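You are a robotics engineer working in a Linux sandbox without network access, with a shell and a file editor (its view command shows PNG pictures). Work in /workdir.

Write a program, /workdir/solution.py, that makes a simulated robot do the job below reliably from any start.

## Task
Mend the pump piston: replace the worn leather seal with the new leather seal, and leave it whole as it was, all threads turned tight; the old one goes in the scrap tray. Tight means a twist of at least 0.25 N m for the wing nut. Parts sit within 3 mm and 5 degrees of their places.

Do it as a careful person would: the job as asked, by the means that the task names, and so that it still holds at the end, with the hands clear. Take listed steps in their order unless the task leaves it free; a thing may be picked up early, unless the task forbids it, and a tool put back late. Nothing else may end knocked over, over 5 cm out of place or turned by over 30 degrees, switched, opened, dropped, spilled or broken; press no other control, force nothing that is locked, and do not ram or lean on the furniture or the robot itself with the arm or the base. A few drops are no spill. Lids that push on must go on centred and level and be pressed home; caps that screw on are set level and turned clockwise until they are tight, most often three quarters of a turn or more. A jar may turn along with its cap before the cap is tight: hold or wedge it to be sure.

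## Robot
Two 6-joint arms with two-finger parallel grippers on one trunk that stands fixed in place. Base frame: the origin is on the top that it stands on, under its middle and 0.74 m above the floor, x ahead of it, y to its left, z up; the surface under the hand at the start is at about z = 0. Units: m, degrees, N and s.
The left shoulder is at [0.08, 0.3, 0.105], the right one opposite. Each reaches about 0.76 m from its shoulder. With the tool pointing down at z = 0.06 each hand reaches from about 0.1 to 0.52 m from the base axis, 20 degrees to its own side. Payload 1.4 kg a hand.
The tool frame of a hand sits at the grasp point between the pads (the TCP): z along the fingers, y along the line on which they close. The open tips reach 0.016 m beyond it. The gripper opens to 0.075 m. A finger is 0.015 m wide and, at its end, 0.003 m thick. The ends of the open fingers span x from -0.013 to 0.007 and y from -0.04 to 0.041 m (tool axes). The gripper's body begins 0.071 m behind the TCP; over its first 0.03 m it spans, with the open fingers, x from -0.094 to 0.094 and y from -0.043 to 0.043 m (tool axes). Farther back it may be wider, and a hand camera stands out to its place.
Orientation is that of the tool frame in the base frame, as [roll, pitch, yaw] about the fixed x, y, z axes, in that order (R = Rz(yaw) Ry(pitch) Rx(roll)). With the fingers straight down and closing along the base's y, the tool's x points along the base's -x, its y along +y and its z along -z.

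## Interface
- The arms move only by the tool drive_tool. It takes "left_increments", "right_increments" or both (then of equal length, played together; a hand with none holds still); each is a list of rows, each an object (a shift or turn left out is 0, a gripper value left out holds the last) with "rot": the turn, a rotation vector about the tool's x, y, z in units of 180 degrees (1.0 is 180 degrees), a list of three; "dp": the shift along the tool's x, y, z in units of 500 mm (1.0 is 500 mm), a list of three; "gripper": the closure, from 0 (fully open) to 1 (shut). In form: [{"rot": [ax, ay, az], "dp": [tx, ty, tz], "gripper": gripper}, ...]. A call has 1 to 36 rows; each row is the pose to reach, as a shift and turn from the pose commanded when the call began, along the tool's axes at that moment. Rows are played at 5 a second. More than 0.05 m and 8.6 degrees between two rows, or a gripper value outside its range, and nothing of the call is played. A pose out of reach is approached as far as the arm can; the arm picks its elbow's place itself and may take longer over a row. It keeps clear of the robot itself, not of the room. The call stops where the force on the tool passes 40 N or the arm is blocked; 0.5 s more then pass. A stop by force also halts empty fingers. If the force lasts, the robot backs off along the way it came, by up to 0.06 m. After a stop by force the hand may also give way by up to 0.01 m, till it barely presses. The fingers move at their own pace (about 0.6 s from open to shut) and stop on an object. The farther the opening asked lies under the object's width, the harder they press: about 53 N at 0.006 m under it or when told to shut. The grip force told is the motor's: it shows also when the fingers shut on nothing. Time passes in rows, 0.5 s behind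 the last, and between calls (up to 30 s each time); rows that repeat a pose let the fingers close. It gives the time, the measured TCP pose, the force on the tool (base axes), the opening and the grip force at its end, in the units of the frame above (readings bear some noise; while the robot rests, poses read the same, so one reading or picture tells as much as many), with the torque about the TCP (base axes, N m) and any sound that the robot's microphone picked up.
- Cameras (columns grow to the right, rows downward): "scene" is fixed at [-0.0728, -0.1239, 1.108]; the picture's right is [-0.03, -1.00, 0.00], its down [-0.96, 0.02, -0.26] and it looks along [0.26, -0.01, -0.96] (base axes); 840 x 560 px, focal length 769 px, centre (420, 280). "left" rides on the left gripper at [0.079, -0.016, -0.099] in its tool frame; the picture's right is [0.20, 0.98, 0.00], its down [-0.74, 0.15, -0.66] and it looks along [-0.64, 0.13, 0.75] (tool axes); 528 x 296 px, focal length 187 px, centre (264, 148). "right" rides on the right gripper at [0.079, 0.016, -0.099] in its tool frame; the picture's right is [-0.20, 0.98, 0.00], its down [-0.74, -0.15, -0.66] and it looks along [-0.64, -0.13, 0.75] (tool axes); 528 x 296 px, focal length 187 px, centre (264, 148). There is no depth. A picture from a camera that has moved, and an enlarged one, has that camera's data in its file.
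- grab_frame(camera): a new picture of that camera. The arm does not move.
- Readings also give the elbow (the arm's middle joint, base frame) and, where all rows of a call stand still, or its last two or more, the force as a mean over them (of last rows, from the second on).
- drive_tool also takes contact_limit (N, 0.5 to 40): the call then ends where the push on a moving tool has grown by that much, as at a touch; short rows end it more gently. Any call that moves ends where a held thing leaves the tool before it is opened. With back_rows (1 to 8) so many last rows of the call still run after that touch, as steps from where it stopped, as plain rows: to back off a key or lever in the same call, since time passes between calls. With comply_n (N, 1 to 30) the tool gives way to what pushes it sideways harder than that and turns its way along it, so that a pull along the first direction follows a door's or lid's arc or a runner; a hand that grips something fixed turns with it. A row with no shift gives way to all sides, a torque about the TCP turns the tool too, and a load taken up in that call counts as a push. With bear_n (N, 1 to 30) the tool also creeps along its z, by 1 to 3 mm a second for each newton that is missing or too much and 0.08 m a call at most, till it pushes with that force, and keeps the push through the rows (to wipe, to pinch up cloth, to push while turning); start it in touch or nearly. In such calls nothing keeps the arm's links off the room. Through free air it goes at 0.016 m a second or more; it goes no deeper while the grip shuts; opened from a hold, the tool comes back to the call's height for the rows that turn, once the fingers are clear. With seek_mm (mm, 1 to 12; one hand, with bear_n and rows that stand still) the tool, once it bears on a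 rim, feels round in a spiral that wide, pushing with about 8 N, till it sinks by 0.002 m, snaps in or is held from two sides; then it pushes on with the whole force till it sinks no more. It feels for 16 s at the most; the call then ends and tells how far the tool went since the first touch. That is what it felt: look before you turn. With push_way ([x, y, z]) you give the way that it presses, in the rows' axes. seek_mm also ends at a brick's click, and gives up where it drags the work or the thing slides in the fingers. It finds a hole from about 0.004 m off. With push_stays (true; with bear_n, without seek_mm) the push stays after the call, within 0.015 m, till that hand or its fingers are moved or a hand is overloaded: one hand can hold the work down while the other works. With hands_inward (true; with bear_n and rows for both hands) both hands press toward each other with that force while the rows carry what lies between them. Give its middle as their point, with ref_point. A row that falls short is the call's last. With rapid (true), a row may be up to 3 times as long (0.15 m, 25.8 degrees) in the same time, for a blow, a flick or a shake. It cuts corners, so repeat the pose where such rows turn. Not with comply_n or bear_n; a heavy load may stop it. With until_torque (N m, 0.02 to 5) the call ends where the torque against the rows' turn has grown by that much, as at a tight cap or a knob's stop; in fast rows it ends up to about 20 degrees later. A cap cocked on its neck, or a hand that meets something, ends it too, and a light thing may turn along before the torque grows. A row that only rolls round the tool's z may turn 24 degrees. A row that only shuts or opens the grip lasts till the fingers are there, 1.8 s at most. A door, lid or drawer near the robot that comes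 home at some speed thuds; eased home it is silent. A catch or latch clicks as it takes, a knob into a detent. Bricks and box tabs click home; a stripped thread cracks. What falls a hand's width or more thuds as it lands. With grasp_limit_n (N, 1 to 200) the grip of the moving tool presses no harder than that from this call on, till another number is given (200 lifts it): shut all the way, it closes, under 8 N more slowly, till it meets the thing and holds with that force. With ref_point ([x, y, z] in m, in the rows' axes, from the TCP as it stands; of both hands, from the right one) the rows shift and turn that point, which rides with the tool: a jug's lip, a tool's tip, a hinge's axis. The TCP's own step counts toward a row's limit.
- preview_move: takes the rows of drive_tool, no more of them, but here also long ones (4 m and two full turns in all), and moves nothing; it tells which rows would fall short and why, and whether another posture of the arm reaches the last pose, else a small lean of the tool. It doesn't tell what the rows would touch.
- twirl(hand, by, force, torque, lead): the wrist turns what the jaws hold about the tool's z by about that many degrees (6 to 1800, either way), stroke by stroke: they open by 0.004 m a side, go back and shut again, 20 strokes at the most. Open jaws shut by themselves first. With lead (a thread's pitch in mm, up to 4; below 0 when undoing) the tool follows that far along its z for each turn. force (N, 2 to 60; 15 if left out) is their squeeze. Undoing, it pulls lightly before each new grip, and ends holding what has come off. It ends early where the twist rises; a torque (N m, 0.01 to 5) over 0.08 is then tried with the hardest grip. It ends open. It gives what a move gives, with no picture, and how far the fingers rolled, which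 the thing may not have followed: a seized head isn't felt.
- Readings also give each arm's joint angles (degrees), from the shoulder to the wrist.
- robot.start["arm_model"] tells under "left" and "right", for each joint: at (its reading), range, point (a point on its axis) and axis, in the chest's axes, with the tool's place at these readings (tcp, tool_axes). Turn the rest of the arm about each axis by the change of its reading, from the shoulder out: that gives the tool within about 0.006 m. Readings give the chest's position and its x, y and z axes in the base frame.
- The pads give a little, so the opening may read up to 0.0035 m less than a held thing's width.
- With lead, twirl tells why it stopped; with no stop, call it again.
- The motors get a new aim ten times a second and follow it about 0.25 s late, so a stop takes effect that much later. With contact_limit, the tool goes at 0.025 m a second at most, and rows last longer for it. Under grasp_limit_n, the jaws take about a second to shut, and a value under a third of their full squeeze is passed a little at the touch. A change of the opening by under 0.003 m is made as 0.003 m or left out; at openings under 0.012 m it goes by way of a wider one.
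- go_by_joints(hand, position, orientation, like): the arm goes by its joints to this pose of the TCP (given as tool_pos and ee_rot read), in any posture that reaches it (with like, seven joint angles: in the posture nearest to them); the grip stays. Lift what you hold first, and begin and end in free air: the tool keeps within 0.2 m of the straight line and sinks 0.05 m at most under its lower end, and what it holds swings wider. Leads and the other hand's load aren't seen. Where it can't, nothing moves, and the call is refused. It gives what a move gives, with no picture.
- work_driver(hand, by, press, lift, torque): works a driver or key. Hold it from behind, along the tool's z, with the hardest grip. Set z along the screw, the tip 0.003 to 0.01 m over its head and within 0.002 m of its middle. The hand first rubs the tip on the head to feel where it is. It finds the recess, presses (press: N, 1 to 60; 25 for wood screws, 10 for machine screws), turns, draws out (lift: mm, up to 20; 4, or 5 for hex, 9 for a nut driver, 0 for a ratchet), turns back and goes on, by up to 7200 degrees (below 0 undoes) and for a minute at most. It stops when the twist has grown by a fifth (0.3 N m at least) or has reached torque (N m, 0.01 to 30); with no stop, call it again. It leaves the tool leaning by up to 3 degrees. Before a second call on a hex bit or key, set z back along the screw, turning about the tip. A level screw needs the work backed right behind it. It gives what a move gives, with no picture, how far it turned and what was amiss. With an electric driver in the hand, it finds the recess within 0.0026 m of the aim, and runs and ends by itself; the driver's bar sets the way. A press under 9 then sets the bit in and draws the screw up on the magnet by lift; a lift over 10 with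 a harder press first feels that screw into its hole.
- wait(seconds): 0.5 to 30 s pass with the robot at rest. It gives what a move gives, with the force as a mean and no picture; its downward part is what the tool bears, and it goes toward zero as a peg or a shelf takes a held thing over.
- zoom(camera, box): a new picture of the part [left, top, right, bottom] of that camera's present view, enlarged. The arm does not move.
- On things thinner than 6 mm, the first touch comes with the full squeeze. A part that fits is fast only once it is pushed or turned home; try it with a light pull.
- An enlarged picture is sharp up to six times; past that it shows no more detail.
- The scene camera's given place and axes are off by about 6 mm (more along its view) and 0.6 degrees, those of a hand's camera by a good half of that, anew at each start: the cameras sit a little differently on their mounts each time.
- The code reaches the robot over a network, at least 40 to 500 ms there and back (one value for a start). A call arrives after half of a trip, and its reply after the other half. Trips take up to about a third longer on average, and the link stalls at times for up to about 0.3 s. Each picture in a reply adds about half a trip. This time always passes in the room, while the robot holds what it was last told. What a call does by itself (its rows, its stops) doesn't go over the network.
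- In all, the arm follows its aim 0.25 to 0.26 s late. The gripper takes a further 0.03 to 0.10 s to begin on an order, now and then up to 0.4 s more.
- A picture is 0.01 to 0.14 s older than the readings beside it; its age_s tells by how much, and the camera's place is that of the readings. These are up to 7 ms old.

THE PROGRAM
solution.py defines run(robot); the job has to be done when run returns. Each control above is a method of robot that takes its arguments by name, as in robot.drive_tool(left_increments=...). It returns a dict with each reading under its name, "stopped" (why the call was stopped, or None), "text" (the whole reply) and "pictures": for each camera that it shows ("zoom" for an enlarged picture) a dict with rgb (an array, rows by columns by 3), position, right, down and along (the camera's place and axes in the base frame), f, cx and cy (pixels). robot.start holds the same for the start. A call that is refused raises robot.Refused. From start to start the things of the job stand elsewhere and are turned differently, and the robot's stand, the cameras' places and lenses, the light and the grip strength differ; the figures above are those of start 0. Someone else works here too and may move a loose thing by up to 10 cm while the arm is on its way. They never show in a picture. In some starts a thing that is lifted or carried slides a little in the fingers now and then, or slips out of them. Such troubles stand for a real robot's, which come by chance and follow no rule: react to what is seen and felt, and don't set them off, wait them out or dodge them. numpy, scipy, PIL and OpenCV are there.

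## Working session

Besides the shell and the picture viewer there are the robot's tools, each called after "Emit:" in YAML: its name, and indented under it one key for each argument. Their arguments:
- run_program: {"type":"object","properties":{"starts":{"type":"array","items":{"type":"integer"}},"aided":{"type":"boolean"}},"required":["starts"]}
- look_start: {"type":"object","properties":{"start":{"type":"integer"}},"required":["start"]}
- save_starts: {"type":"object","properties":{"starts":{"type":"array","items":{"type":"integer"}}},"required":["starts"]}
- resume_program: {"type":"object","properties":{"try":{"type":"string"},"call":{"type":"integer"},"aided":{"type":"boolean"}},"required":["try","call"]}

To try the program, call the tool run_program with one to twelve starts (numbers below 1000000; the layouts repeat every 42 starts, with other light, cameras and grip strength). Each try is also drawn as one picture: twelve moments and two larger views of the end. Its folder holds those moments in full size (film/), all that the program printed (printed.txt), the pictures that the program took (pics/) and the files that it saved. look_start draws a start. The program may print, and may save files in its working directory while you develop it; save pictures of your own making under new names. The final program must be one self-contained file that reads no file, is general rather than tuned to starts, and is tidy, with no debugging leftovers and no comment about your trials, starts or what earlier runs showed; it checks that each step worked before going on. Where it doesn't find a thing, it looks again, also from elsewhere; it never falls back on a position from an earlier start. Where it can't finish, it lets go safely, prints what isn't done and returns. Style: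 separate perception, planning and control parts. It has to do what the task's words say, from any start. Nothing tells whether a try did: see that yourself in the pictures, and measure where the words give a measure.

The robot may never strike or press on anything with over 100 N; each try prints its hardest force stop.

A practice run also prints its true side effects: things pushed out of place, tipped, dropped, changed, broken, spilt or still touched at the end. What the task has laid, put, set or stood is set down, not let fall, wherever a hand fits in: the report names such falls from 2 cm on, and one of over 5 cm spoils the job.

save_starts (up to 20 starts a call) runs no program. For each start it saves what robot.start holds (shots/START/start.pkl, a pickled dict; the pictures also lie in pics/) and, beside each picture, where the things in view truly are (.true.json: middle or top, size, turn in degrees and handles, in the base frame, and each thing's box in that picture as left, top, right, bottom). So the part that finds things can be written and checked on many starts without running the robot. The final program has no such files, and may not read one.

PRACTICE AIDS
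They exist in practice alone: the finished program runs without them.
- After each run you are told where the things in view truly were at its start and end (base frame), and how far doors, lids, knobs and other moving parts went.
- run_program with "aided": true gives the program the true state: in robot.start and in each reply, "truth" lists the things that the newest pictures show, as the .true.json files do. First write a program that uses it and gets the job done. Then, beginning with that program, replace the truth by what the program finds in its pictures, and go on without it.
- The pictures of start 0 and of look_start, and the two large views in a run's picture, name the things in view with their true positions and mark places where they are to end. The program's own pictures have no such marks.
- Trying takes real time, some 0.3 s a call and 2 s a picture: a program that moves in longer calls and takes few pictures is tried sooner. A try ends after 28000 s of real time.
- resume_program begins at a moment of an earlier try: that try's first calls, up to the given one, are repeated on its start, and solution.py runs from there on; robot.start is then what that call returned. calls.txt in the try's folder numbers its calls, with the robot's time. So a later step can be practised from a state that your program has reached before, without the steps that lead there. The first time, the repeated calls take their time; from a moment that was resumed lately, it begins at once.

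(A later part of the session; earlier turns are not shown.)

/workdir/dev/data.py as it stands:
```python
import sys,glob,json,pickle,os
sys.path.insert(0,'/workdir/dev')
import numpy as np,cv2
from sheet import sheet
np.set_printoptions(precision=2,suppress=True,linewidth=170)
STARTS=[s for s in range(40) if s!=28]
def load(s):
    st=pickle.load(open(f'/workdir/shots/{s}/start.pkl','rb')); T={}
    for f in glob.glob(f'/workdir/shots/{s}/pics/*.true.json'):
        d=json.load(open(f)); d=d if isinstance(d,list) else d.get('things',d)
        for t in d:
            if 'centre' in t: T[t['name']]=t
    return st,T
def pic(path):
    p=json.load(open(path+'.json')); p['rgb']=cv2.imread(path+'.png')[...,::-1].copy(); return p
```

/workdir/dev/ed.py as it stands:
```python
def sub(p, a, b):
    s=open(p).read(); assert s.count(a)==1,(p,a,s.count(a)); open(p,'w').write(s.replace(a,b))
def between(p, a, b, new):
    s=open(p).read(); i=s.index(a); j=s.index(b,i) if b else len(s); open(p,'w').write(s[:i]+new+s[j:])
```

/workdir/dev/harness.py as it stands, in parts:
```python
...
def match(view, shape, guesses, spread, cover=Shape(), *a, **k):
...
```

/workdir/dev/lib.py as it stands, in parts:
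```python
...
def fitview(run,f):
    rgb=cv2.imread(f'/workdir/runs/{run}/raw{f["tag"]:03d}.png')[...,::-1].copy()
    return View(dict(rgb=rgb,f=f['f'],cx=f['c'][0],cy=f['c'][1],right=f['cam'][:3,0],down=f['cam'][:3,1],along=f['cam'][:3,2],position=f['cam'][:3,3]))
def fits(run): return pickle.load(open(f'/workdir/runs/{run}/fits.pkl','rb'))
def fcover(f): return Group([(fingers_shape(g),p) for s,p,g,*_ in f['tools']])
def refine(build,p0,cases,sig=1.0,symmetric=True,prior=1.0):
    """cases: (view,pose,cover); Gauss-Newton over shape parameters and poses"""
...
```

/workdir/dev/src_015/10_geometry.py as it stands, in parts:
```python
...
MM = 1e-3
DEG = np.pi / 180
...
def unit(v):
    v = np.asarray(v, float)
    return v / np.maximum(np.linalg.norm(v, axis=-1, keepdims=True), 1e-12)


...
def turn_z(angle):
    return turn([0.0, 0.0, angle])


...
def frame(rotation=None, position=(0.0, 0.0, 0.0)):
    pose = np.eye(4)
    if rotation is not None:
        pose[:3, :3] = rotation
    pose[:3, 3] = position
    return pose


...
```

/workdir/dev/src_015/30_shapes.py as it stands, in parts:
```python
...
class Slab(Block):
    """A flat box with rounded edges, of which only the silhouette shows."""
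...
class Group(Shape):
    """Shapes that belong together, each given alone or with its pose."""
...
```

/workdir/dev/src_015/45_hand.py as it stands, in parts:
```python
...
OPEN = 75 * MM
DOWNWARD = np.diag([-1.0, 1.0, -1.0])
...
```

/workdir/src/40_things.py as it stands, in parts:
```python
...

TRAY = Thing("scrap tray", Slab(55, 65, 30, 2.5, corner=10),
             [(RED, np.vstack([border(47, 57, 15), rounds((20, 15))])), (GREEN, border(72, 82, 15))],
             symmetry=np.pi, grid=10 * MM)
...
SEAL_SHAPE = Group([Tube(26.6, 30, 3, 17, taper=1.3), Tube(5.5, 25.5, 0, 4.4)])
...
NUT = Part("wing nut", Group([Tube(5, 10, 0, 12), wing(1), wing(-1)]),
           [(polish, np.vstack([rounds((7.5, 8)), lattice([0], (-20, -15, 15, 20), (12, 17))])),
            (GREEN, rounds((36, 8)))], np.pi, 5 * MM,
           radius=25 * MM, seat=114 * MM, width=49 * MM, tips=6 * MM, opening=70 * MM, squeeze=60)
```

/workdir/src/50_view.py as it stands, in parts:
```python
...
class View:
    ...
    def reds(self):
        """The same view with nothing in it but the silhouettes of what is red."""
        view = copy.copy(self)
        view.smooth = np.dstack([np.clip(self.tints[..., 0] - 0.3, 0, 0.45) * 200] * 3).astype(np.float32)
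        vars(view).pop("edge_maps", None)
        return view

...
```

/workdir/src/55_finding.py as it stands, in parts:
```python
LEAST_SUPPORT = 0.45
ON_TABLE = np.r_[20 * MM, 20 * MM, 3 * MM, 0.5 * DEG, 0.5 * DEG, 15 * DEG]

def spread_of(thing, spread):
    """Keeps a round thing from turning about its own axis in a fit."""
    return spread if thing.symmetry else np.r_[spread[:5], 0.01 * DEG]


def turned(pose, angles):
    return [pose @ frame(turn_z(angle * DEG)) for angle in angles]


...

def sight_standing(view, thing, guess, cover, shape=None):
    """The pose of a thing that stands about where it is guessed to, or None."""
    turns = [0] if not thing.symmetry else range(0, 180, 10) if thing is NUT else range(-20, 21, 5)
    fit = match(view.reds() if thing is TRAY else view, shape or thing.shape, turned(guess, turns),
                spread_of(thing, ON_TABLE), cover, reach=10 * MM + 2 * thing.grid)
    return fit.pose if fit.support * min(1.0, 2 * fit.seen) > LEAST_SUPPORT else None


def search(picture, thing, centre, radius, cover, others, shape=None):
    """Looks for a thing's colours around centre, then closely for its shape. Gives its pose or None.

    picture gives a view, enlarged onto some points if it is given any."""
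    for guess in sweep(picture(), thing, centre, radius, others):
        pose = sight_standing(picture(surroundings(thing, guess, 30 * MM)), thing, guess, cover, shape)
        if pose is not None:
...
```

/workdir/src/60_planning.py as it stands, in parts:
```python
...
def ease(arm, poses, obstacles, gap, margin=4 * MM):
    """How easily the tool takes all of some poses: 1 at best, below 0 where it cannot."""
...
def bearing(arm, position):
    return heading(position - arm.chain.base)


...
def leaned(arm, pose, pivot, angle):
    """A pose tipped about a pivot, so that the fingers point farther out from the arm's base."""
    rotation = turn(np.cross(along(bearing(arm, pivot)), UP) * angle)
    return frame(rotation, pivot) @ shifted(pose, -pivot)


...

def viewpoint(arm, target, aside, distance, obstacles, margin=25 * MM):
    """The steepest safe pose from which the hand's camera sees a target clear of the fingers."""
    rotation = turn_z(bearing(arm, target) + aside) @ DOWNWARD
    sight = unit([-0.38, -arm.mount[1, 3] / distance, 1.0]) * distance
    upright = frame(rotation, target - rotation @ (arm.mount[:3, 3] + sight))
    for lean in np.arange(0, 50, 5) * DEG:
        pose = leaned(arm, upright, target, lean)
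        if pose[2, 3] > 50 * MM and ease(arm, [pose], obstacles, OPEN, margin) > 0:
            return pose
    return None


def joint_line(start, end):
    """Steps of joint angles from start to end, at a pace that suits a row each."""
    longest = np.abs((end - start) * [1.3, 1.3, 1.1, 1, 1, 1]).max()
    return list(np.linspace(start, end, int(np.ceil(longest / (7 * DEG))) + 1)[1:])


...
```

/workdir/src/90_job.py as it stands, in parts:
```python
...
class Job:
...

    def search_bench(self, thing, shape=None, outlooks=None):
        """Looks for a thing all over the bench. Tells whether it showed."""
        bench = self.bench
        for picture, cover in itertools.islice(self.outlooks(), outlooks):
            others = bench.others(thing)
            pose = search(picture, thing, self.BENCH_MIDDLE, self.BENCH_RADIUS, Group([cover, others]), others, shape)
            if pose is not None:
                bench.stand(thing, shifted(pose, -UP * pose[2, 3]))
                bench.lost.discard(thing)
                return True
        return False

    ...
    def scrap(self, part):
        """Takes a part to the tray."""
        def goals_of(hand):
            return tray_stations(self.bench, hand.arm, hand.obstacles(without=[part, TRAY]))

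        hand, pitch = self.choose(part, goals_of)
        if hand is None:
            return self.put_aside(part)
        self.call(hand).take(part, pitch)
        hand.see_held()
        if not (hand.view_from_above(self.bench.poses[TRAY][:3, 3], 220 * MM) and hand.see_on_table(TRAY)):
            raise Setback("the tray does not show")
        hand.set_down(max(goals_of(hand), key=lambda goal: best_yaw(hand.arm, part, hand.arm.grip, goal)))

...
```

View /workdir/view/a.png

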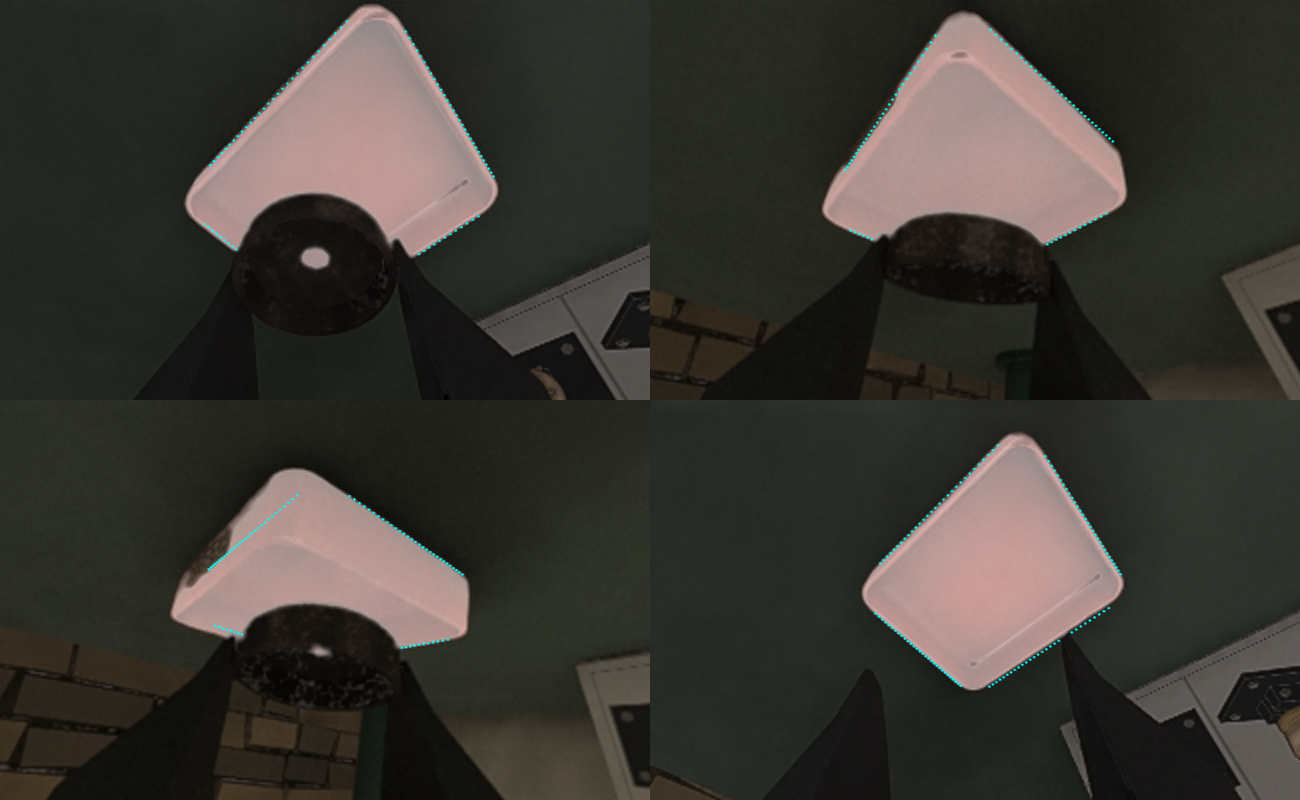

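```bash
cd /workdir && cat > dev/t.py <<'E'
from lib import *
cases=[]
for run,tag in (('015_start8',133),('015_start1',151),('015_start8',143),('015_start10',285)):
    F=[f for f in fits(run) if f['tag']==tag]; f=F[0]; v=fitview(run,f); cover=fcover(f)
    for s,p,g,part,grip in f['tools']:
        if part: cover=Group([cover,(SEAL_SHAPE,p@grip)])
    e=f['poses'][TRAY.name]; r=v.reds(); e=frame(None,e[:3,3])
    m=match(r,TRAY.shape,turned(e,range(-20,21,5)),ON_TABLE,cover,30*MM); cases.append((r,m.pose,cover))
p,poses=refine(lambda p:Slab(p[0],p[1],p[2],2.5,corner=10),[55,65,30],cases,symmetric=False,prior=2.0)
print([ (q[:3,3]*1e3).round(1) for q in poses])
E
python dev/t.py
```

```text
[54.29 65.59 30.06] sd [0.51 0.54 1.38] support [0.96 0.82 0.98 1.  ]
[array([ 345. , -447.4,    0. ]), array([ 347.7, -205.6,    2. ]), array([ 344.4, -448.4,   -0.7]), array([ 329.5, -197.9,   -2.2])]
```

```bash
cd /workdir && python - <<'E'
import sys; sys.path.insert(0,'dev')
from ed import *
sub('src/40_things.py',"Slab(55, 65, 30, 2.5, corner=10)","Slab(54.3, 65.4, 30, 2.5, corner=10)")
p='src/55_finding.py'
sub(p,"0.5 * DEG, 0.5 * DEG, 15 * DEG]","0.8 * DEG, 0.8 * DEG, 15 * DEG]")
between(p,"def sight_standing","def search",'''def sight_standing(view, thing, guess, cover, shape=None):
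    """The pose of a thing that stands about where it is guessed to, or None."""
    if thing is TRAY:
        view, groups = view.reds(), [range(-20, 21, 5), range(70, 111, 5)]
    else:
        groups = [range(0, 180, 10) if thing is NUT else range(-20, 21, 5) if thing.symmetry else [0]]
    fits = [match(view, shape or thing.shape, turned(guess, turns), spread_of(thing, ON_TABLE), cover,
                  reach=10 * MM + 2 * thing.grid) for turns in groups]
    fit = max(fits, key=lambda found: found.support * found.seen)
    least = 0.65 if thing is TRAY else LEAST_SUPPORT
    return fit.pose if fit.support * min(1.0, 2 * fit.seen) > least else None


''')
p='src/60_planning.py'
between(p,"def viewpoint","def joint_line",'''def viewpoint(arm, target, aside, distance, obstacles, margin=25 * MM):
    """The steepest safe pose from which the hand's camera sees a target clear of the fingers,
    and to one side of what they hold."""
    rotation = turn_z(bearing(arm, target) + aside) @ DOWNWARD
    sideways = (0.5, -0.5) if arm.part else (-arm.mount[1, 3] / distance,)
    for lean, side in itertools.product(np.arange(0, 50, 5) * DEG, sideways):
        sight = unit([-0.38, side, 1.0]) * distance
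        pose = leaned(arm, frame(rotation, target - rotation @ (arm.mount[:3, 3] + sight)), target, lean)
        if pose[2, 3] > 65 * MM and ease(arm, [pose], obstacles, OPEN, margin) > 0:
            return pose
    return None


''')
sub('src/90_job.py',"self.bench.poses[TRAY][:3, 3], 220 * MM)","self.bench.poses[TRAY][:3, 3], 260 * MM)")
E
./build.sh dev/harness.py
```

```text
2112 solution.py
```

Emit:
run_program:
  starts: [0,1,2,3,4,5,6,7,9,11,12,34]

```text
start 0: the program ran to its end; ended at 776 s after 399 calls; force stops 0; side effects: none; picture: runs/018_start0/film.png
truly, at the start (base frame, m): piston body middle [0.21, -0.18, 0.059], turned -90.0 degrees; new leather seal middle [0.169, -0.045, 0.009], turned 67.0 degrees; follower middle [0.21, -0.18, 0.089], turned -90.0 degrees; spacer middle [0.21, -0.18, 0.108], turned -90.0 degrees; wing nut middle [0.21, -0.18, 0.126], turned -90.0 degrees; worn leather seal middle [0.21, -0.18, 0.081], turned -90.0 degrees; scrap tray top [0.24, -0.45, 0.004], turned -90.0 degrees; leaflet middle [0.456, -0.206, 0.133], turned -103.0 degrees; bench oiler middle [0.57, 0.36, 0.086], turned -60.0 degrees; scrap tray middle [0.24, -0.45, 0.015], turned -90.0 degrees; tallow tin middle [0.58, 0.24, 0.023], turned -80.0 degrees
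truly, at the end (base frame, m): piston body middle [0.21, -0.18, 0.059], turned -90.0 degrees; new leather seal middle [0.21, -0.18, 0.08], turned 39.0 degrees; follower middle [0.21, -0.18, 0.089], turned -93.0 degrees; spacer middle [0.209, -0.18, 0.108], turned -90.0 degrees; wing nut middle [0.21, -0.18, 0.126], turned -35.0 degrees; worn leather seal middle [0.235, -0.448, 0.013], turned -157.0 degrees; scrap tray top [0.24, -0.45, 0.004], turned -90.0 degrees; scrap tray middle [0.24, -0.45, 0.015], turned -90.0 degrees
Done: the new seal is fitted, the wing nut is tight and the worn seal lies in the tray.

start 1: the program ran to its end; ended at 780 s after 329 calls; force stops 0; side effects: none; picture: runs/018_start1/film.png
truly, at the start (base frame, m): piston body middle [0.31, 0.07, 0.059], turned -90.0 degrees; new leather seal middle [0.165, 0.14, 0.009], turned 102.0 degrees; follower middle [0.31, 0.07, 0.089], turned -90.0 degrees; spacer middle [0.31, 0.07, 0.108], turned -90.0 degrees; wing nut middle [0.31, 0.07, 0.126], turned -90.0 degrees; worn leather seal middle [0.31, 0.07, 0.081], turned -90.0 degrees; scrap tray top [0.34, -0.2, 0.004], turned -90.0 degrees; scrap tray middle [0.34, -0.2, 0.015], turned -90.0 degrees; pump barrel middle [0.64, -0.43, 0.108], turned -90.0 degrees; leaflet middle [0.591, 0.078, 0.133], turned -77.0 degrees; tallow tin middle [0.68, 0.49, 0.023], turned -80.0 degrees; bench oiler middle [0.67, 0.61, 0.086], turned -60.0 degrees
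truly, at the end (base frame, m): piston body middle [0.31, 0.07, 0.059], turned -90.0 degrees; new leather seal middle [0.31, 0.07, 0.08], turned 86.0 degrees; follower middle [0.31, 0.07, 0.089], turned -89.0 degrees; spacer middle [0.31, 0.07, 0.108], turned -91.0 degrees; wing nut middle [0.31, 0.07, 0.126], turned -117.0 degrees; worn leather seal middle [0.338, -0.2, 0.013], turned -126.0 degrees; scrap tray top [0.34, -0.2, 0.004], turned -90.0 degrees; scrap tray middle [0.34, -0.2, 0.015], turned -90.0 degrees
Done: the new seal is fitted, the wing nut is tight and the worn seal lies in the tray.

start 2: the program ran to its end; ended at 2294 s after 1113 calls; force stops 0; side effects: none; picture: runs/018_start2/film.png
truly, at the start (base frame, m): piston body middle [0.31, 0.07, 0.059], turned -90.0 degrees; new leather seal middle [0.221, 0.153, 0.009], turned -110.0 degrees; follower middle [0.31, 0.07, 0.089], turned -90.0 degrees; spacer middle [0.31, 0.07, 0.108], turned -90.0 degrees; wing nut middle [0.31, 0.07, 0.126], turned -90.0 degrees; worn leather seal middle [0.31, 0.07, 0.081], turned -90.0 degrees; scrap tray top [0.34, -0.2, 0.004], turned -90.0 degrees; scrap tray middle [0.34, -0.2, 0.015], turned -90.0 degrees; leaflet middle [0.593, 0.1, 0.133], turned -107.0 degrees; pump barrel middle [0.64, -0.43, 0.108], turned -90.0 degrees; tallow tin middle [0.68, 0.49, 0.023], turned -80.0 degrees; bench oiler middle [0.67, 0.61, 0.086], turned -60.0 degrees
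truly, at the end (base frame, m): piston body middle [0.31, 0.07, 0.059], turned -90.0 degrees; new leather seal middle [0.221, 0.153, 0.009], turned -110.0 degrees; follower middle [0.189, -0.029, 0.013], turned -117.0 degrees; spacer middle [0.335, 0.21, 0.006], turned -65.0 degrees; wing nut middle [0.19, 0.052, 0.012], turned -166.0 degrees; worn leather seal middle [0.431, 0.17, 0.009], turned 13.0 degrees; scrap tray top [0.34, -0.2, 0.004], turned -90.0 degrees; scrap tray middle [0.34, -0.2, 0.015], turned -90.0 degrees
Not done: the new seal is not on its seat; the follower is not on its seat; the spacer is not on its seat; the wing nut is not on its seat; the worn seal is not in the scrap tray; the wing nut has not been turned tight.

start 3: the program ran to its end; ended at 2406 s after 1072 calls; force stops 1, the hardest at 40 N; side effects: none; picture: runs/018_start3/film.png
truly, at the start (base frame, m): piston body middle [0.31, 0.07, 0.059], turned -90.0 degrees; new leather seal middle [0.258, 0.218, 0.009], turned 111.0 degrees; follower middle [0.31, 0.07, 0.089], turned -90.0 degrees; spacer middle [0.31, 0.07, 0.108], turned -90.0 degrees; wing nut middle [0.31, 0.07, 0.126], turned -90.0 degrees; worn leather seal middle [0.31, 0.07, 0.081], turned -90.0 degrees; scrap tray top [0.34, -0.2, 0.004], turned -90.0 degrees; scrap tray middle [0.34, -0.2, 0.015], turned -90.0 degrees; pump barrel middle [0.64, -0.43, 0.108], turned -90.0 degrees; leaflet middle [0.569, -0.051, 0.133], turned -106.0 degrees; tallow tin middle [0.68, 0.49, 0.023], turned -80.0 degrees; bench oiler middle [0.67, 0.61, 0.086], turned -60.0 degrees
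truly, at the end (base frame, m): piston body middle [0.31, 0.07, 0.059], turned -90.0 degrees; new leather seal middle [0.258, 0.218, 0.009], turned 111.0 degrees; follower middle [0.191, -0.03, 0.013], turned -116.0 degrees; spacer middle [0.354, 0.211, 0.006], turned -65.0 degrees; wing nut middle [0.192, 0.053, 0.012], turned -167.0 degrees; worn leather seal middle [0.432, 0.149, 0.009], turned -76.0 degrees; scrap tray top [0.34, -0.2, 0.004], turned -90.0 degrees; scrap tray middle [0.34, -0.2, 0.015], turned -90.0 degrees
Not done: the new seal is not on its seat; the follower is not on its seat; the spacer is not on its seat; the wing nut is not on its seat; the worn seal is not in the scrap tray; the wing nut has not been turned tight.

start 4: the program ran to its end; ended at 359 s after 380 calls; force stops 0; side effects: none; picture: runs/018_start4/film.png
truly, at the start (base frame, m): piston body middle [0.26, -0.28, 0.059], turned -90.0 degrees; new leather seal middle [0.284, -0.179, 0.009], turned 132.0 degrees; follower middle [0.26, -0.28, 0.089], turned -90.0 degrees; spacer middle [0.26, -0.28, 0.108], turned -90.0 degrees; wing nut middle [0.26, -0.28, 0.126], turned -90.0 degrees; worn leather seal middle [0.26, -0.28, 0.081], turned -90.0 degrees; scrap tray top [0.29, -0.55, 0.004], turned -90.0 degrees; leaflet middle [0.537, -0.376, 0.133], turned -97.0 degrees; bench oiler middle [0.62, 0.26, 0.086], turned -60.0 degrees; tallow tin middle [0.63, 0.14, 0.023], turned -80.0 degrees; scrap tray middle [0.29, -0.55, 0.015], turned -90.0 degrees; guest cup middle [0.211, 0.681, 0.042], turned -135.0 degrees
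truly, at the end (base frame, m): piston body middle [0.26, -0.28, 0.059], turned -90.0 degrees; follower middle [0.26, -0.28, 0.089], turned -90.0 degrees; spacer middle [0.26, -0.28, 0.108], turned -90.0 degrees; wing nut middle [0.26, -0.28, 0.126], turned -90.0 degrees; worn leather seal middle [0.26, -0.28, 0.081], turned -90.0 degrees; scrap tray top [0.29, -0.55, 0.004], turned -90.0 degrees; scrap tray middle [0.29, -0.55, 0.015], turned -90.0 degrees; filter lid middle [0.113, 0.72, 0.022], turned -90.0 degrees; breakfast tray middle [0.235, 0.745, 0.013], turned -90.0 degrees; filter sieve middle [0.113, 0.807, 0.028], turned -90.0 degrees; filter pot middle [0.215, 0.807, 0.037], turned -90.0 degrees
Setback: the new seal is nowhere to be seen
Setback: the new seal is nowhere to be seen
Setback: the new seal is nowhere to be seen
Setback: the new seal is nowhere to be seen
Setback: the new seal is nowhere to be seen
Not done: the things for the job were not found, so nothing was touched.

start 5: the program ran to its end; ended at 847 s after 466 calls; force stops 0; side effects: none; picture: runs/018_start5/film.png
truly, at the start (base frame, m): piston body middle [0.26, 0.02, 0.059], turned -90.0 degrees; new leather seal middle [0.308, 0.239, 0.009], turned -85.0 degrees; follower middle [0.26, 0.02, 0.089], turned -90.0 degrees; spacer middle [0.26, 0.02, 0.108], turned -90.0 degrees; wing nut middle [0.26, 0.02, 0.126], turned -90.0 degrees; worn leather seal middle [0.26, 0.02, 0.081], turned -90.0 degrees; scrap tray top [0.29, -0.25, 0.004], turned -90.0 degrees; scrap tray middle [0.29, -0.25, 0.015], turned -90.0 degrees; leaflet middle [0.54, 0.12, 0.133], turned -94.0 degrees; pump barrel middle [0.59, -0.48, 0.108], turned -90.0 degrees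; tallow tin middle [0.63, 0.44, 0.023], turned -80.0 degrees; bench oiler middle [0.62, 0.56, 0.086], turned -60.0 degrees
truly, at the end (base frame, m): piston body middle [0.26, 0.02, 0.059], turned -90.0 degrees; new leather seal middle [0.26, 0.02, 0.08], turned -127.0 degrees; follower middle [0.26, 0.02, 0.089], turned -92.0 degrees; spacer middle [0.259, 0.02, 0.108], turned -87.0 degrees; wing nut middle [0.26, 0.02, 0.126], turned -128.0 degrees; worn leather seal middle [0.268, -0.251, 0.013], turned -149.0 degrees; scrap tray top [0.29, -0.25, 0.004], turned -90.0 degrees; scrap tray middle [0.29, -0.25, 0.015], turned -90.0 degrees
Done: the new seal is fitted, the wing nut is tight and the worn seal lies in the tray.

start 6: the program ran to its end; ended at 683 s after 409 calls; force stops 0; side effects: none; picture: runs/018_start6/film.png
truly, at the start (base frame, m): piston body middle [0.31, 0.07, 0.059], turned -90.0 degrees; new leather seal middle [0.395, 0.245, 0.009], turned 42.0 degrees; follower middle [0.31, 0.07, 0.089], turned -90.0 degrees; spacer middle [0.31, 0.07, 0.108], turned -90.0 degrees; wing nut middle [0.31, 0.07, 0.126], turned -90.0 degrees; worn leather seal middle [0.31, 0.07, 0.081], turned -90.0 degrees; scrap tray top [0.34, -0.2, 0.004], turned -90.0 degrees; scrap tray middle [0.34, -0.2, 0.015], turned -90.0 degrees; pump barrel middle [0.64, -0.43, 0.108], turned -90.0 degrees; leaflet middle [0.626, 0.04, 0.133], turned -92.0 degrees; tallow tin middle [0.68, 0.49, 0.023], turned -80.0 degrees; bench oiler middle [0.67, 0.61, 0.086], turned -60.0 degrees
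truly, at the end (base frame, m): piston body middle [0.31, 0.07, 0.059], turned -88.0 degrees; new leather seal middle [0.31, 0.07, 0.08], turned 8.0 degrees; follower middle [0.31, 0.07, 0.089], turned -90.0 degrees; spacer middle [0.31, 0.07, 0.108], turned -90.0 degrees; wing nut middle [0.31, 0.07, 0.126], turned -118.0 degrees; worn leather seal middle [0.34, -0.201, 0.013], turned -91.0 degrees; scrap tray top [0.34, -0.2, 0.004], turned -90.0 degrees; scrap tray middle [0.34, -0.2, 0.015], turned -90.0 degrees
Done: the new seal is fitted, the wing nut is tight and the worn seal lies in the tray.

start 7: the program ran to its end; ended at 839 s after 557 calls; force stops 0; side effects: none; picture: runs/018_start7/film.png
truly, at the start (base frame, m): piston body middle [0.31, -0.03, 0.059], turned -90.0 degrees; new leather seal middle [0.344, 0.214, 0.009], turned 175.0 degrees; follower middle [0.31, -0.03, 0.089], turned -90.0 degrees; spacer middle [0.31, -0.03, 0.108], turned -90.0 degrees; wing nut middle [0.31, -0.03, 0.126], turned -90.0 degrees; worn leather seal middle [0.31, -0.03, 0.081], turned -90.0 degrees; scrap tray top [0.34, -0.3, 0.004], turned -90.0 degrees; scrap tray middle [0.34, -0.3, 0.015], turned -90.0 degrees; leaflet middle [0.601, -0.1, 0.133], turned -104.0 degrees; tallow tin middle [0.68, 0.39, 0.023], turned -80.0 degrees; pump barrel middle [0.64, -0.53, 0.108], turned -90.0 degrees; bench oiler middle [0.67, 0.51, 0.086], turned -60.0 degrees
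truly, at the end (base frame, m): piston body middle [0.31, -0.03, 0.059], turned -90.0 degrees; new leather seal middle [0.31, -0.03, 0.08], turned 142.0 degrees; follower middle [0.31, -0.03, 0.089], turned -69.0 degrees; spacer middle [0.31, -0.03, 0.108], turned -138.0 degrees; wing nut middle [0.31, -0.03, 0.126], turned -30.0 degrees; worn leather seal middle [0.338, -0.3, 0.013], turned -137.0 degrees; scrap tray middle [0.34, -0.3, 0.015], turned -90.0 degrees
Setback: the follower left the fingers
Done: the new seal is fitted, the wing nut is tight and the worn seal lies in the tray.

start 9: the program ran to its end; ended at 630 s after 375 calls; force stops 0; side effects: none; picture: runs/018_start9/film.png
truly, at the start (base frame, m): piston body middle [0.31, -0.03, 0.059], turned -90.0 degrees; new leather seal middle [0.218, 0.174, 0.009], turned 177.0 degrees; follower middle [0.31, -0.03, 0.089], turned -90.0 degrees; spacer middle [0.31, -0.03, 0.108], turned -90.0 degrees; wing nut middle [0.31, -0.03, 0.126], turned -90.0 degrees; worn leather seal middle [0.31, -0.03, 0.081], turned -90.0 degrees; scrap tray top [0.34, -0.3, 0.004], turned -90.0 degrees; scrap tray middle [0.34, -0.3, 0.015], turned -90.0 degrees; leaflet middle [0.513, 0.069, 0.133], turned -99.0 degrees; tallow tin middle [0.68, 0.39, 0.023], turned -80.0 degrees; pump barrel middle [0.64, -0.53, 0.108], turned -90.0 degrees; bench oiler middle [0.67, 0.51, 0.086], turned -60.0 degrees
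truly, at the end (base frame, m): piston body middle [0.31, -0.03, 0.059], turned -90.0 degrees; new leather seal middle [0.31, -0.03, 0.08], turned 153.0 degrees; follower middle [0.31, -0.03, 0.089], turned -89.0 degrees; spacer middle [0.31, -0.03, 0.108], turned -59.0 degrees; wing nut middle [0.31, -0.03, 0.126], turned -31.0 degrees; worn leather seal middle [0.329, -0.299, 0.013], turned -134.0 degrees; scrap tray top [0.34, -0.3, 0.004], turned -90.0 degrees; scrap tray middle [0.34, -0.3, 0.015], turned -90.0 degrees
Done: the new seal is fitted, the wing nut is tight and the worn seal lies in the tray.

start 11: the program ran to its end; ended at 2054 s after 1041 calls; force stops 0; side effects: none; picture: runs/018_start11/film.png
truly, at the start (base frame, m): piston body middle [0.31, 0.07, 0.059], turned -90.0 degrees; new leather seal middle [0.246, 0.214, 0.009], turned 119.0 degrees; follower middle [0.31, 0.07, 0.089], turned -90.0 degrees; spacer middle [0.31, 0.07, 0.108], turned -90.0 degrees; wing nut middle [0.31, 0.07, 0.126], turned -90.0 degrees; worn leather seal middle [0.31, 0.07, 0.081], turned -90.0 degrees; scrap tray top [0.34, -0.2, 0.004], turned -90.0 degrees; scrap tray middle [0.34, -0.2, 0.015], turned -90.0 degrees; pump barrel middle [0.64, -0.43, 0.108], turned -90.0 degrees; leaflet middle [0.623, 0.095, 0.133], turned -86.0 degrees; tallow tin middle [0.68, 0.49, 0.023], turned -80.0 degrees; bench oiler middle [0.67, 0.61, 0.086], turned -60.0 degrees
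truly, at the end (base frame, m): piston body middle [0.31, 0.07, 0.059], turned -90.0 degrees; new leather seal middle [0.246, 0.214, 0.009], turned 119.0 degrees; follower middle [0.19, -0.028, 0.013], turned -115.0 degrees; spacer middle [0.348, 0.211, 0.006], turned -65.0 degrees; wing nut middle [0.19, 0.052, 0.012], turned -168.0 degrees; worn leather seal middle [0.17, 0.132, 0.009], turned -178.0 degrees; scrap tray top [0.34, -0.2, 0.004], turned -90.0 degrees; scrap tray middle [0.34, -0.2, 0.015], turned -90.0 degrees
Not done: the new seal is not on its seat; the follower is not on its seat; the spacer is not on its seat; the wing nut is not on its seat; the worn seal is not in the scrap tray; the wing nut has not been turned tight.

start 12: the program ran to its end; ended at 730 s after 358 calls; force stops 0; side effects: none; picture: runs/018_start12/film.png
truly, at the start (base frame, m): piston body middle [0.26, -0.18, 0.059], turned -90.0 degrees; new leather seal middle [0.363, -0.198, 0.009], turned -52.0 degrees; follower middle [0.26, -0.18, 0.089], turned -90.0 degrees; spacer middle [0.26, -0.18, 0.108], turned -90.0 degrees; wing nut middle [0.26, -0.18, 0.126], turned -90.0 degrees; worn leather seal middle [0.26, -0.18, 0.081], turned -90.0 degrees; scrap tray top [0.29, -0.45, 0.004], turned -90.0 degrees; leaflet middle [0.573, -0.21, 0.133], turned -100.0 degrees; scrap tray middle [0.29, -0.45, 0.015], turned -90.0 degrees; bench oiler middle [0.62, 0.36, 0.086], turned -60.0 degrees; tallow tin middle [0.63, 0.24, 0.023], turned -80.0 degrees; pump barrel middle [0.59, -0.68, 0.108], turned -90.0 degrees
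truly, at the end (base frame, m): piston body middle [0.26, -0.18, 0.059], turned -90.0 degrees; new leather seal middle [0.26, -0.18, 0.08], turned -55.0 degrees; follower middle [0.26, -0.18, 0.089], turned -91.0 degrees; spacer middle [0.26, -0.18, 0.108], turned -91.0 degrees; wing nut middle [0.26, -0.18, 0.126], turned -44.0 degrees; worn leather seal middle [0.286, -0.449, 0.013], turned -126.0 degrees; scrap tray top [0.29, -0.45, 0.004], turned -90.0 degrees; scrap tray middle [0.29, -0.45, 0.015], turned -90.0 degrees
Done: the new seal is fitted, the wing nut is tight and the worn seal lies in the tray.

start 34: the program ran to its end; ended at 725 s after 394 calls; force stops 0; side effects: none; picture: runs/018_start34/film.png
truly, at the start (base frame, m): piston body middle [0.311, -0.085, 0.059], turned -45.0 degrees; new leather seal middle [0.222, 0.174, 0.009], turned 42.0 degrees; follower middle [0.311, -0.085, 0.089], turned -45.0 degrees; spacer middle [0.311, -0.085, 0.108], turned -45.0 degrees; wing nut middle [0.311, -0.085, 0.126], turned -45.0 degrees; worn leather seal middle [0.311, -0.085, 0.081], turned -45.0 degrees; scrap tray top [0.523, -0.255, 0.004], turned -45.0 degrees; scrap tray middle [0.523, -0.255, 0.015], turned -45.0 degrees; tallow tin middle [0.276, 0.474, 0.023], turned -35.0 degrees; leaflet middle [0.572, -0.004, 0.133], turned -55.0 degrees
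truly, at the end (base frame, m): piston body middle [0.311, -0.085, 0.059], turned -45.0 degrees; new leather seal middle [0.311, -0.085, 0.08], turned 11.0 degrees; follower middle [0.311, -0.085, 0.089], turned -44.0 degrees; spacer middle [0.311, -0.085, 0.108], turned -44.0 degrees; wing nut middle [0.311, -0.085, 0.126], turned -36.0 degrees; worn leather seal middle [0.52, -0.253, 0.013], turned -20.0 degrees; scrap tray top [0.523, -0.255, 0.004], turned -45.0 degrees; bench oiler middle [0.184, 0.552, 0.086], turned -15.0 degrees; tallow tin middle [0.276, 0.474, 0.023], turned -35.0 degrees
Done: the new seal is fitted, the wing nut is tight and the worn seal lies in the tray.
```

```bash
cd /workdir; for s in 0 1 2 3 4 5 6 7 9 11 12 34; do echo "== $s $(grep 'end; real' runs/018_start$s/log.txt)"; grep -E "^ *[0-9.]+ #[0-9]+ +(survey|find|put_aside|scrap|fit|start_nut|tighten|inspect|park|calibrate) |SETBACK|REFUSED|!!" runs/018_start$s/log.txt | grep -v "torque grew\| park " | sed 's/  */ /g' | cut -c1-60 | awk '{$1="";printf "%s;",$0}' | cut -c1-700; echo; done
```

```text
== 0 769.2 #399 end; real 1422 cpu 44
 #13 put_aside wing nut; #100 put_aside spacer; #113 put_aside follower; #127 scrap worn seal; #142 fit new seal; #166 fit follower; #188 fit spacer;

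== 1 771.5 #329 end; real 1353 cpu 56
 #13 put_aside wing nut; #103 put_aside spacer; #117 put_aside follower; #129 scrap worn seal; #157 fit new seal; #185 fit follower; #209 fit spacer;

== 2 2294.3 #1113 end; real 4259 cpu 611
 #38 put_aside wing nut; #131 put_aside spacer; #144 put_aside follower; #157 scrap worn seal; #157 put_aside worn seal; #169 scrap worn seal; #169 put_aside worn seal; #183 scrap worn seal; #183 put_aside worn seal; #199 scrap worn seal; #199 put_aside worn seal; #213 scrap worn seal; #213 put_aside worn seal; #230 scrap worn seal; #230 put_aside worn seal; #246 scrap worn seal; #246 put_aside worn seal; #259 scrap worn seal; #259 put_aside worn seal; #276 scrap worn seal; #276 put_aside worn seal; #292 scrap worn seal; #292 put_aside worn seal; #305 scrap worn seal; #305 put_aside worn seal; #321 scrap worn seal; #321 put_aside worn seal; #333 scrap worn seal; #333 put_aside worn seal; #35

== 3 2406.3 #1072 end; real 4407 cpu 667
 #38 put_aside wing nut; #130 put_aside spacer; #143 put_aside follower; #155 scrap worn seal; #155 put_aside worn seal; #168 scrap worn seal; #168 put_aside worn seal; #181 scrap worn seal; #181 put_aside worn seal; #194 scrap worn seal; #194 put_aside worn seal; #207 scrap worn seal; #207 put_aside worn seal; #220 scrap worn seal; #220 put_aside worn seal; #233 scrap worn seal; #233 put_aside worn seal; #247 scrap worn seal; #247 put_aside worn seal; #261 scrap worn seal; #261 put_aside worn seal; #279 scrap worn seal; #279 put_aside worn seal; #293 scrap worn seal; #293 put_aside worn seal; #306 scrap worn seal; #306 put_aside worn seal; #319 scrap worn seal; #319 put_aside worn seal; #33

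== 4 359.1 #380 end; real 623 cpu 79
 #80 SETBACK in survey the new seal is nowhere to be se; #155 SETBACK in survey the new seal is nowhere to be s; #230 SETBACK in survey the new seal is nowhere to be s; #305 SETBACK in survey the new seal is nowhere to be s; #380 SETBACK in survey the new seal is nowhere to be s;

== 5 841.1 #466 end; real 1535 cpu 57
 #39 put_aside wing nut; #133 put_aside spacer; #147 put_aside follower; #159 scrap worn seal; #186 fit new seal; #212 fit follower; #236 fit spacer;

== 6 680.3 #409 end; real 1299 cpu 52
 #13 put_aside wing nut; #106 put_aside spacer; #120 put_aside follower; #132 scrap worn seal; #147 fit new seal; #171 fit follower; #193 fit spacer;

== 7 834.4 #557 end; real 1581 cpu 55
 #13 put_aside wing nut; #109 put_aside spacer; #123 put_aside follower; #136 scrap worn seal; #152 fit new seal; #203 fit follower; #217 !! drive_tool stopped in row 5 (left hand): the h; #217 SETBACK in start_on_rod the follower left the fin; #220 find follower; #222 fit follower; #249 fit spacer;

== 9 627.3 #375 end; real 1176 cpu 52
 #13 put_aside wing nut; #117 put_aside spacer; #129 put_aside follower; #142 scrap worn seal; #157 fit new seal; #188 fit follower; #213 fit spacer;

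== 11 2054.1 #1041 end; real 4205 cpu 880
 #38 put_aside wing nut; #132 put_aside spacer; #145 put_aside follower; #157 scrap worn seal; #157 put_aside worn seal; #169 scrap worn seal; #169 put_aside worn seal; #182 scrap worn seal; #182 put_aside worn seal; #195 scrap worn seal; #195 put_aside worn seal; #208 scrap worn seal; #208 put_aside worn seal; #221 scrap worn seal; #221 put_aside worn seal; #234 scrap worn seal; #234 put_aside worn seal; #247 scrap worn seal; #247 put_aside worn seal; #260 scrap worn seal; #260 put_aside worn seal; #274 scrap worn seal; #274 put_aside worn seal; #287 scrap worn seal; #287 put_aside worn seal; #300 scrap worn seal; #300 put_aside worn seal; #313 scrap worn seal; #313 put_aside worn seal; #32

== 12 724.8 #358 end; real 1326 cpu 54
 #14 put_aside wing nut; #106 put_aside spacer; #119 put_aside follower; #132 scrap worn seal; #150 fit new seal; #170 fit follower; #192 fit spacer;

== 34 719.4 #394 end; real 1369 cpu 52
 #13 put_aside wing nut; #105 put_aside spacer; #117 put_aside follower; #130 scrap worn seal; #144 fit new seal; #169 fit follower; #196 fit spacer;
```

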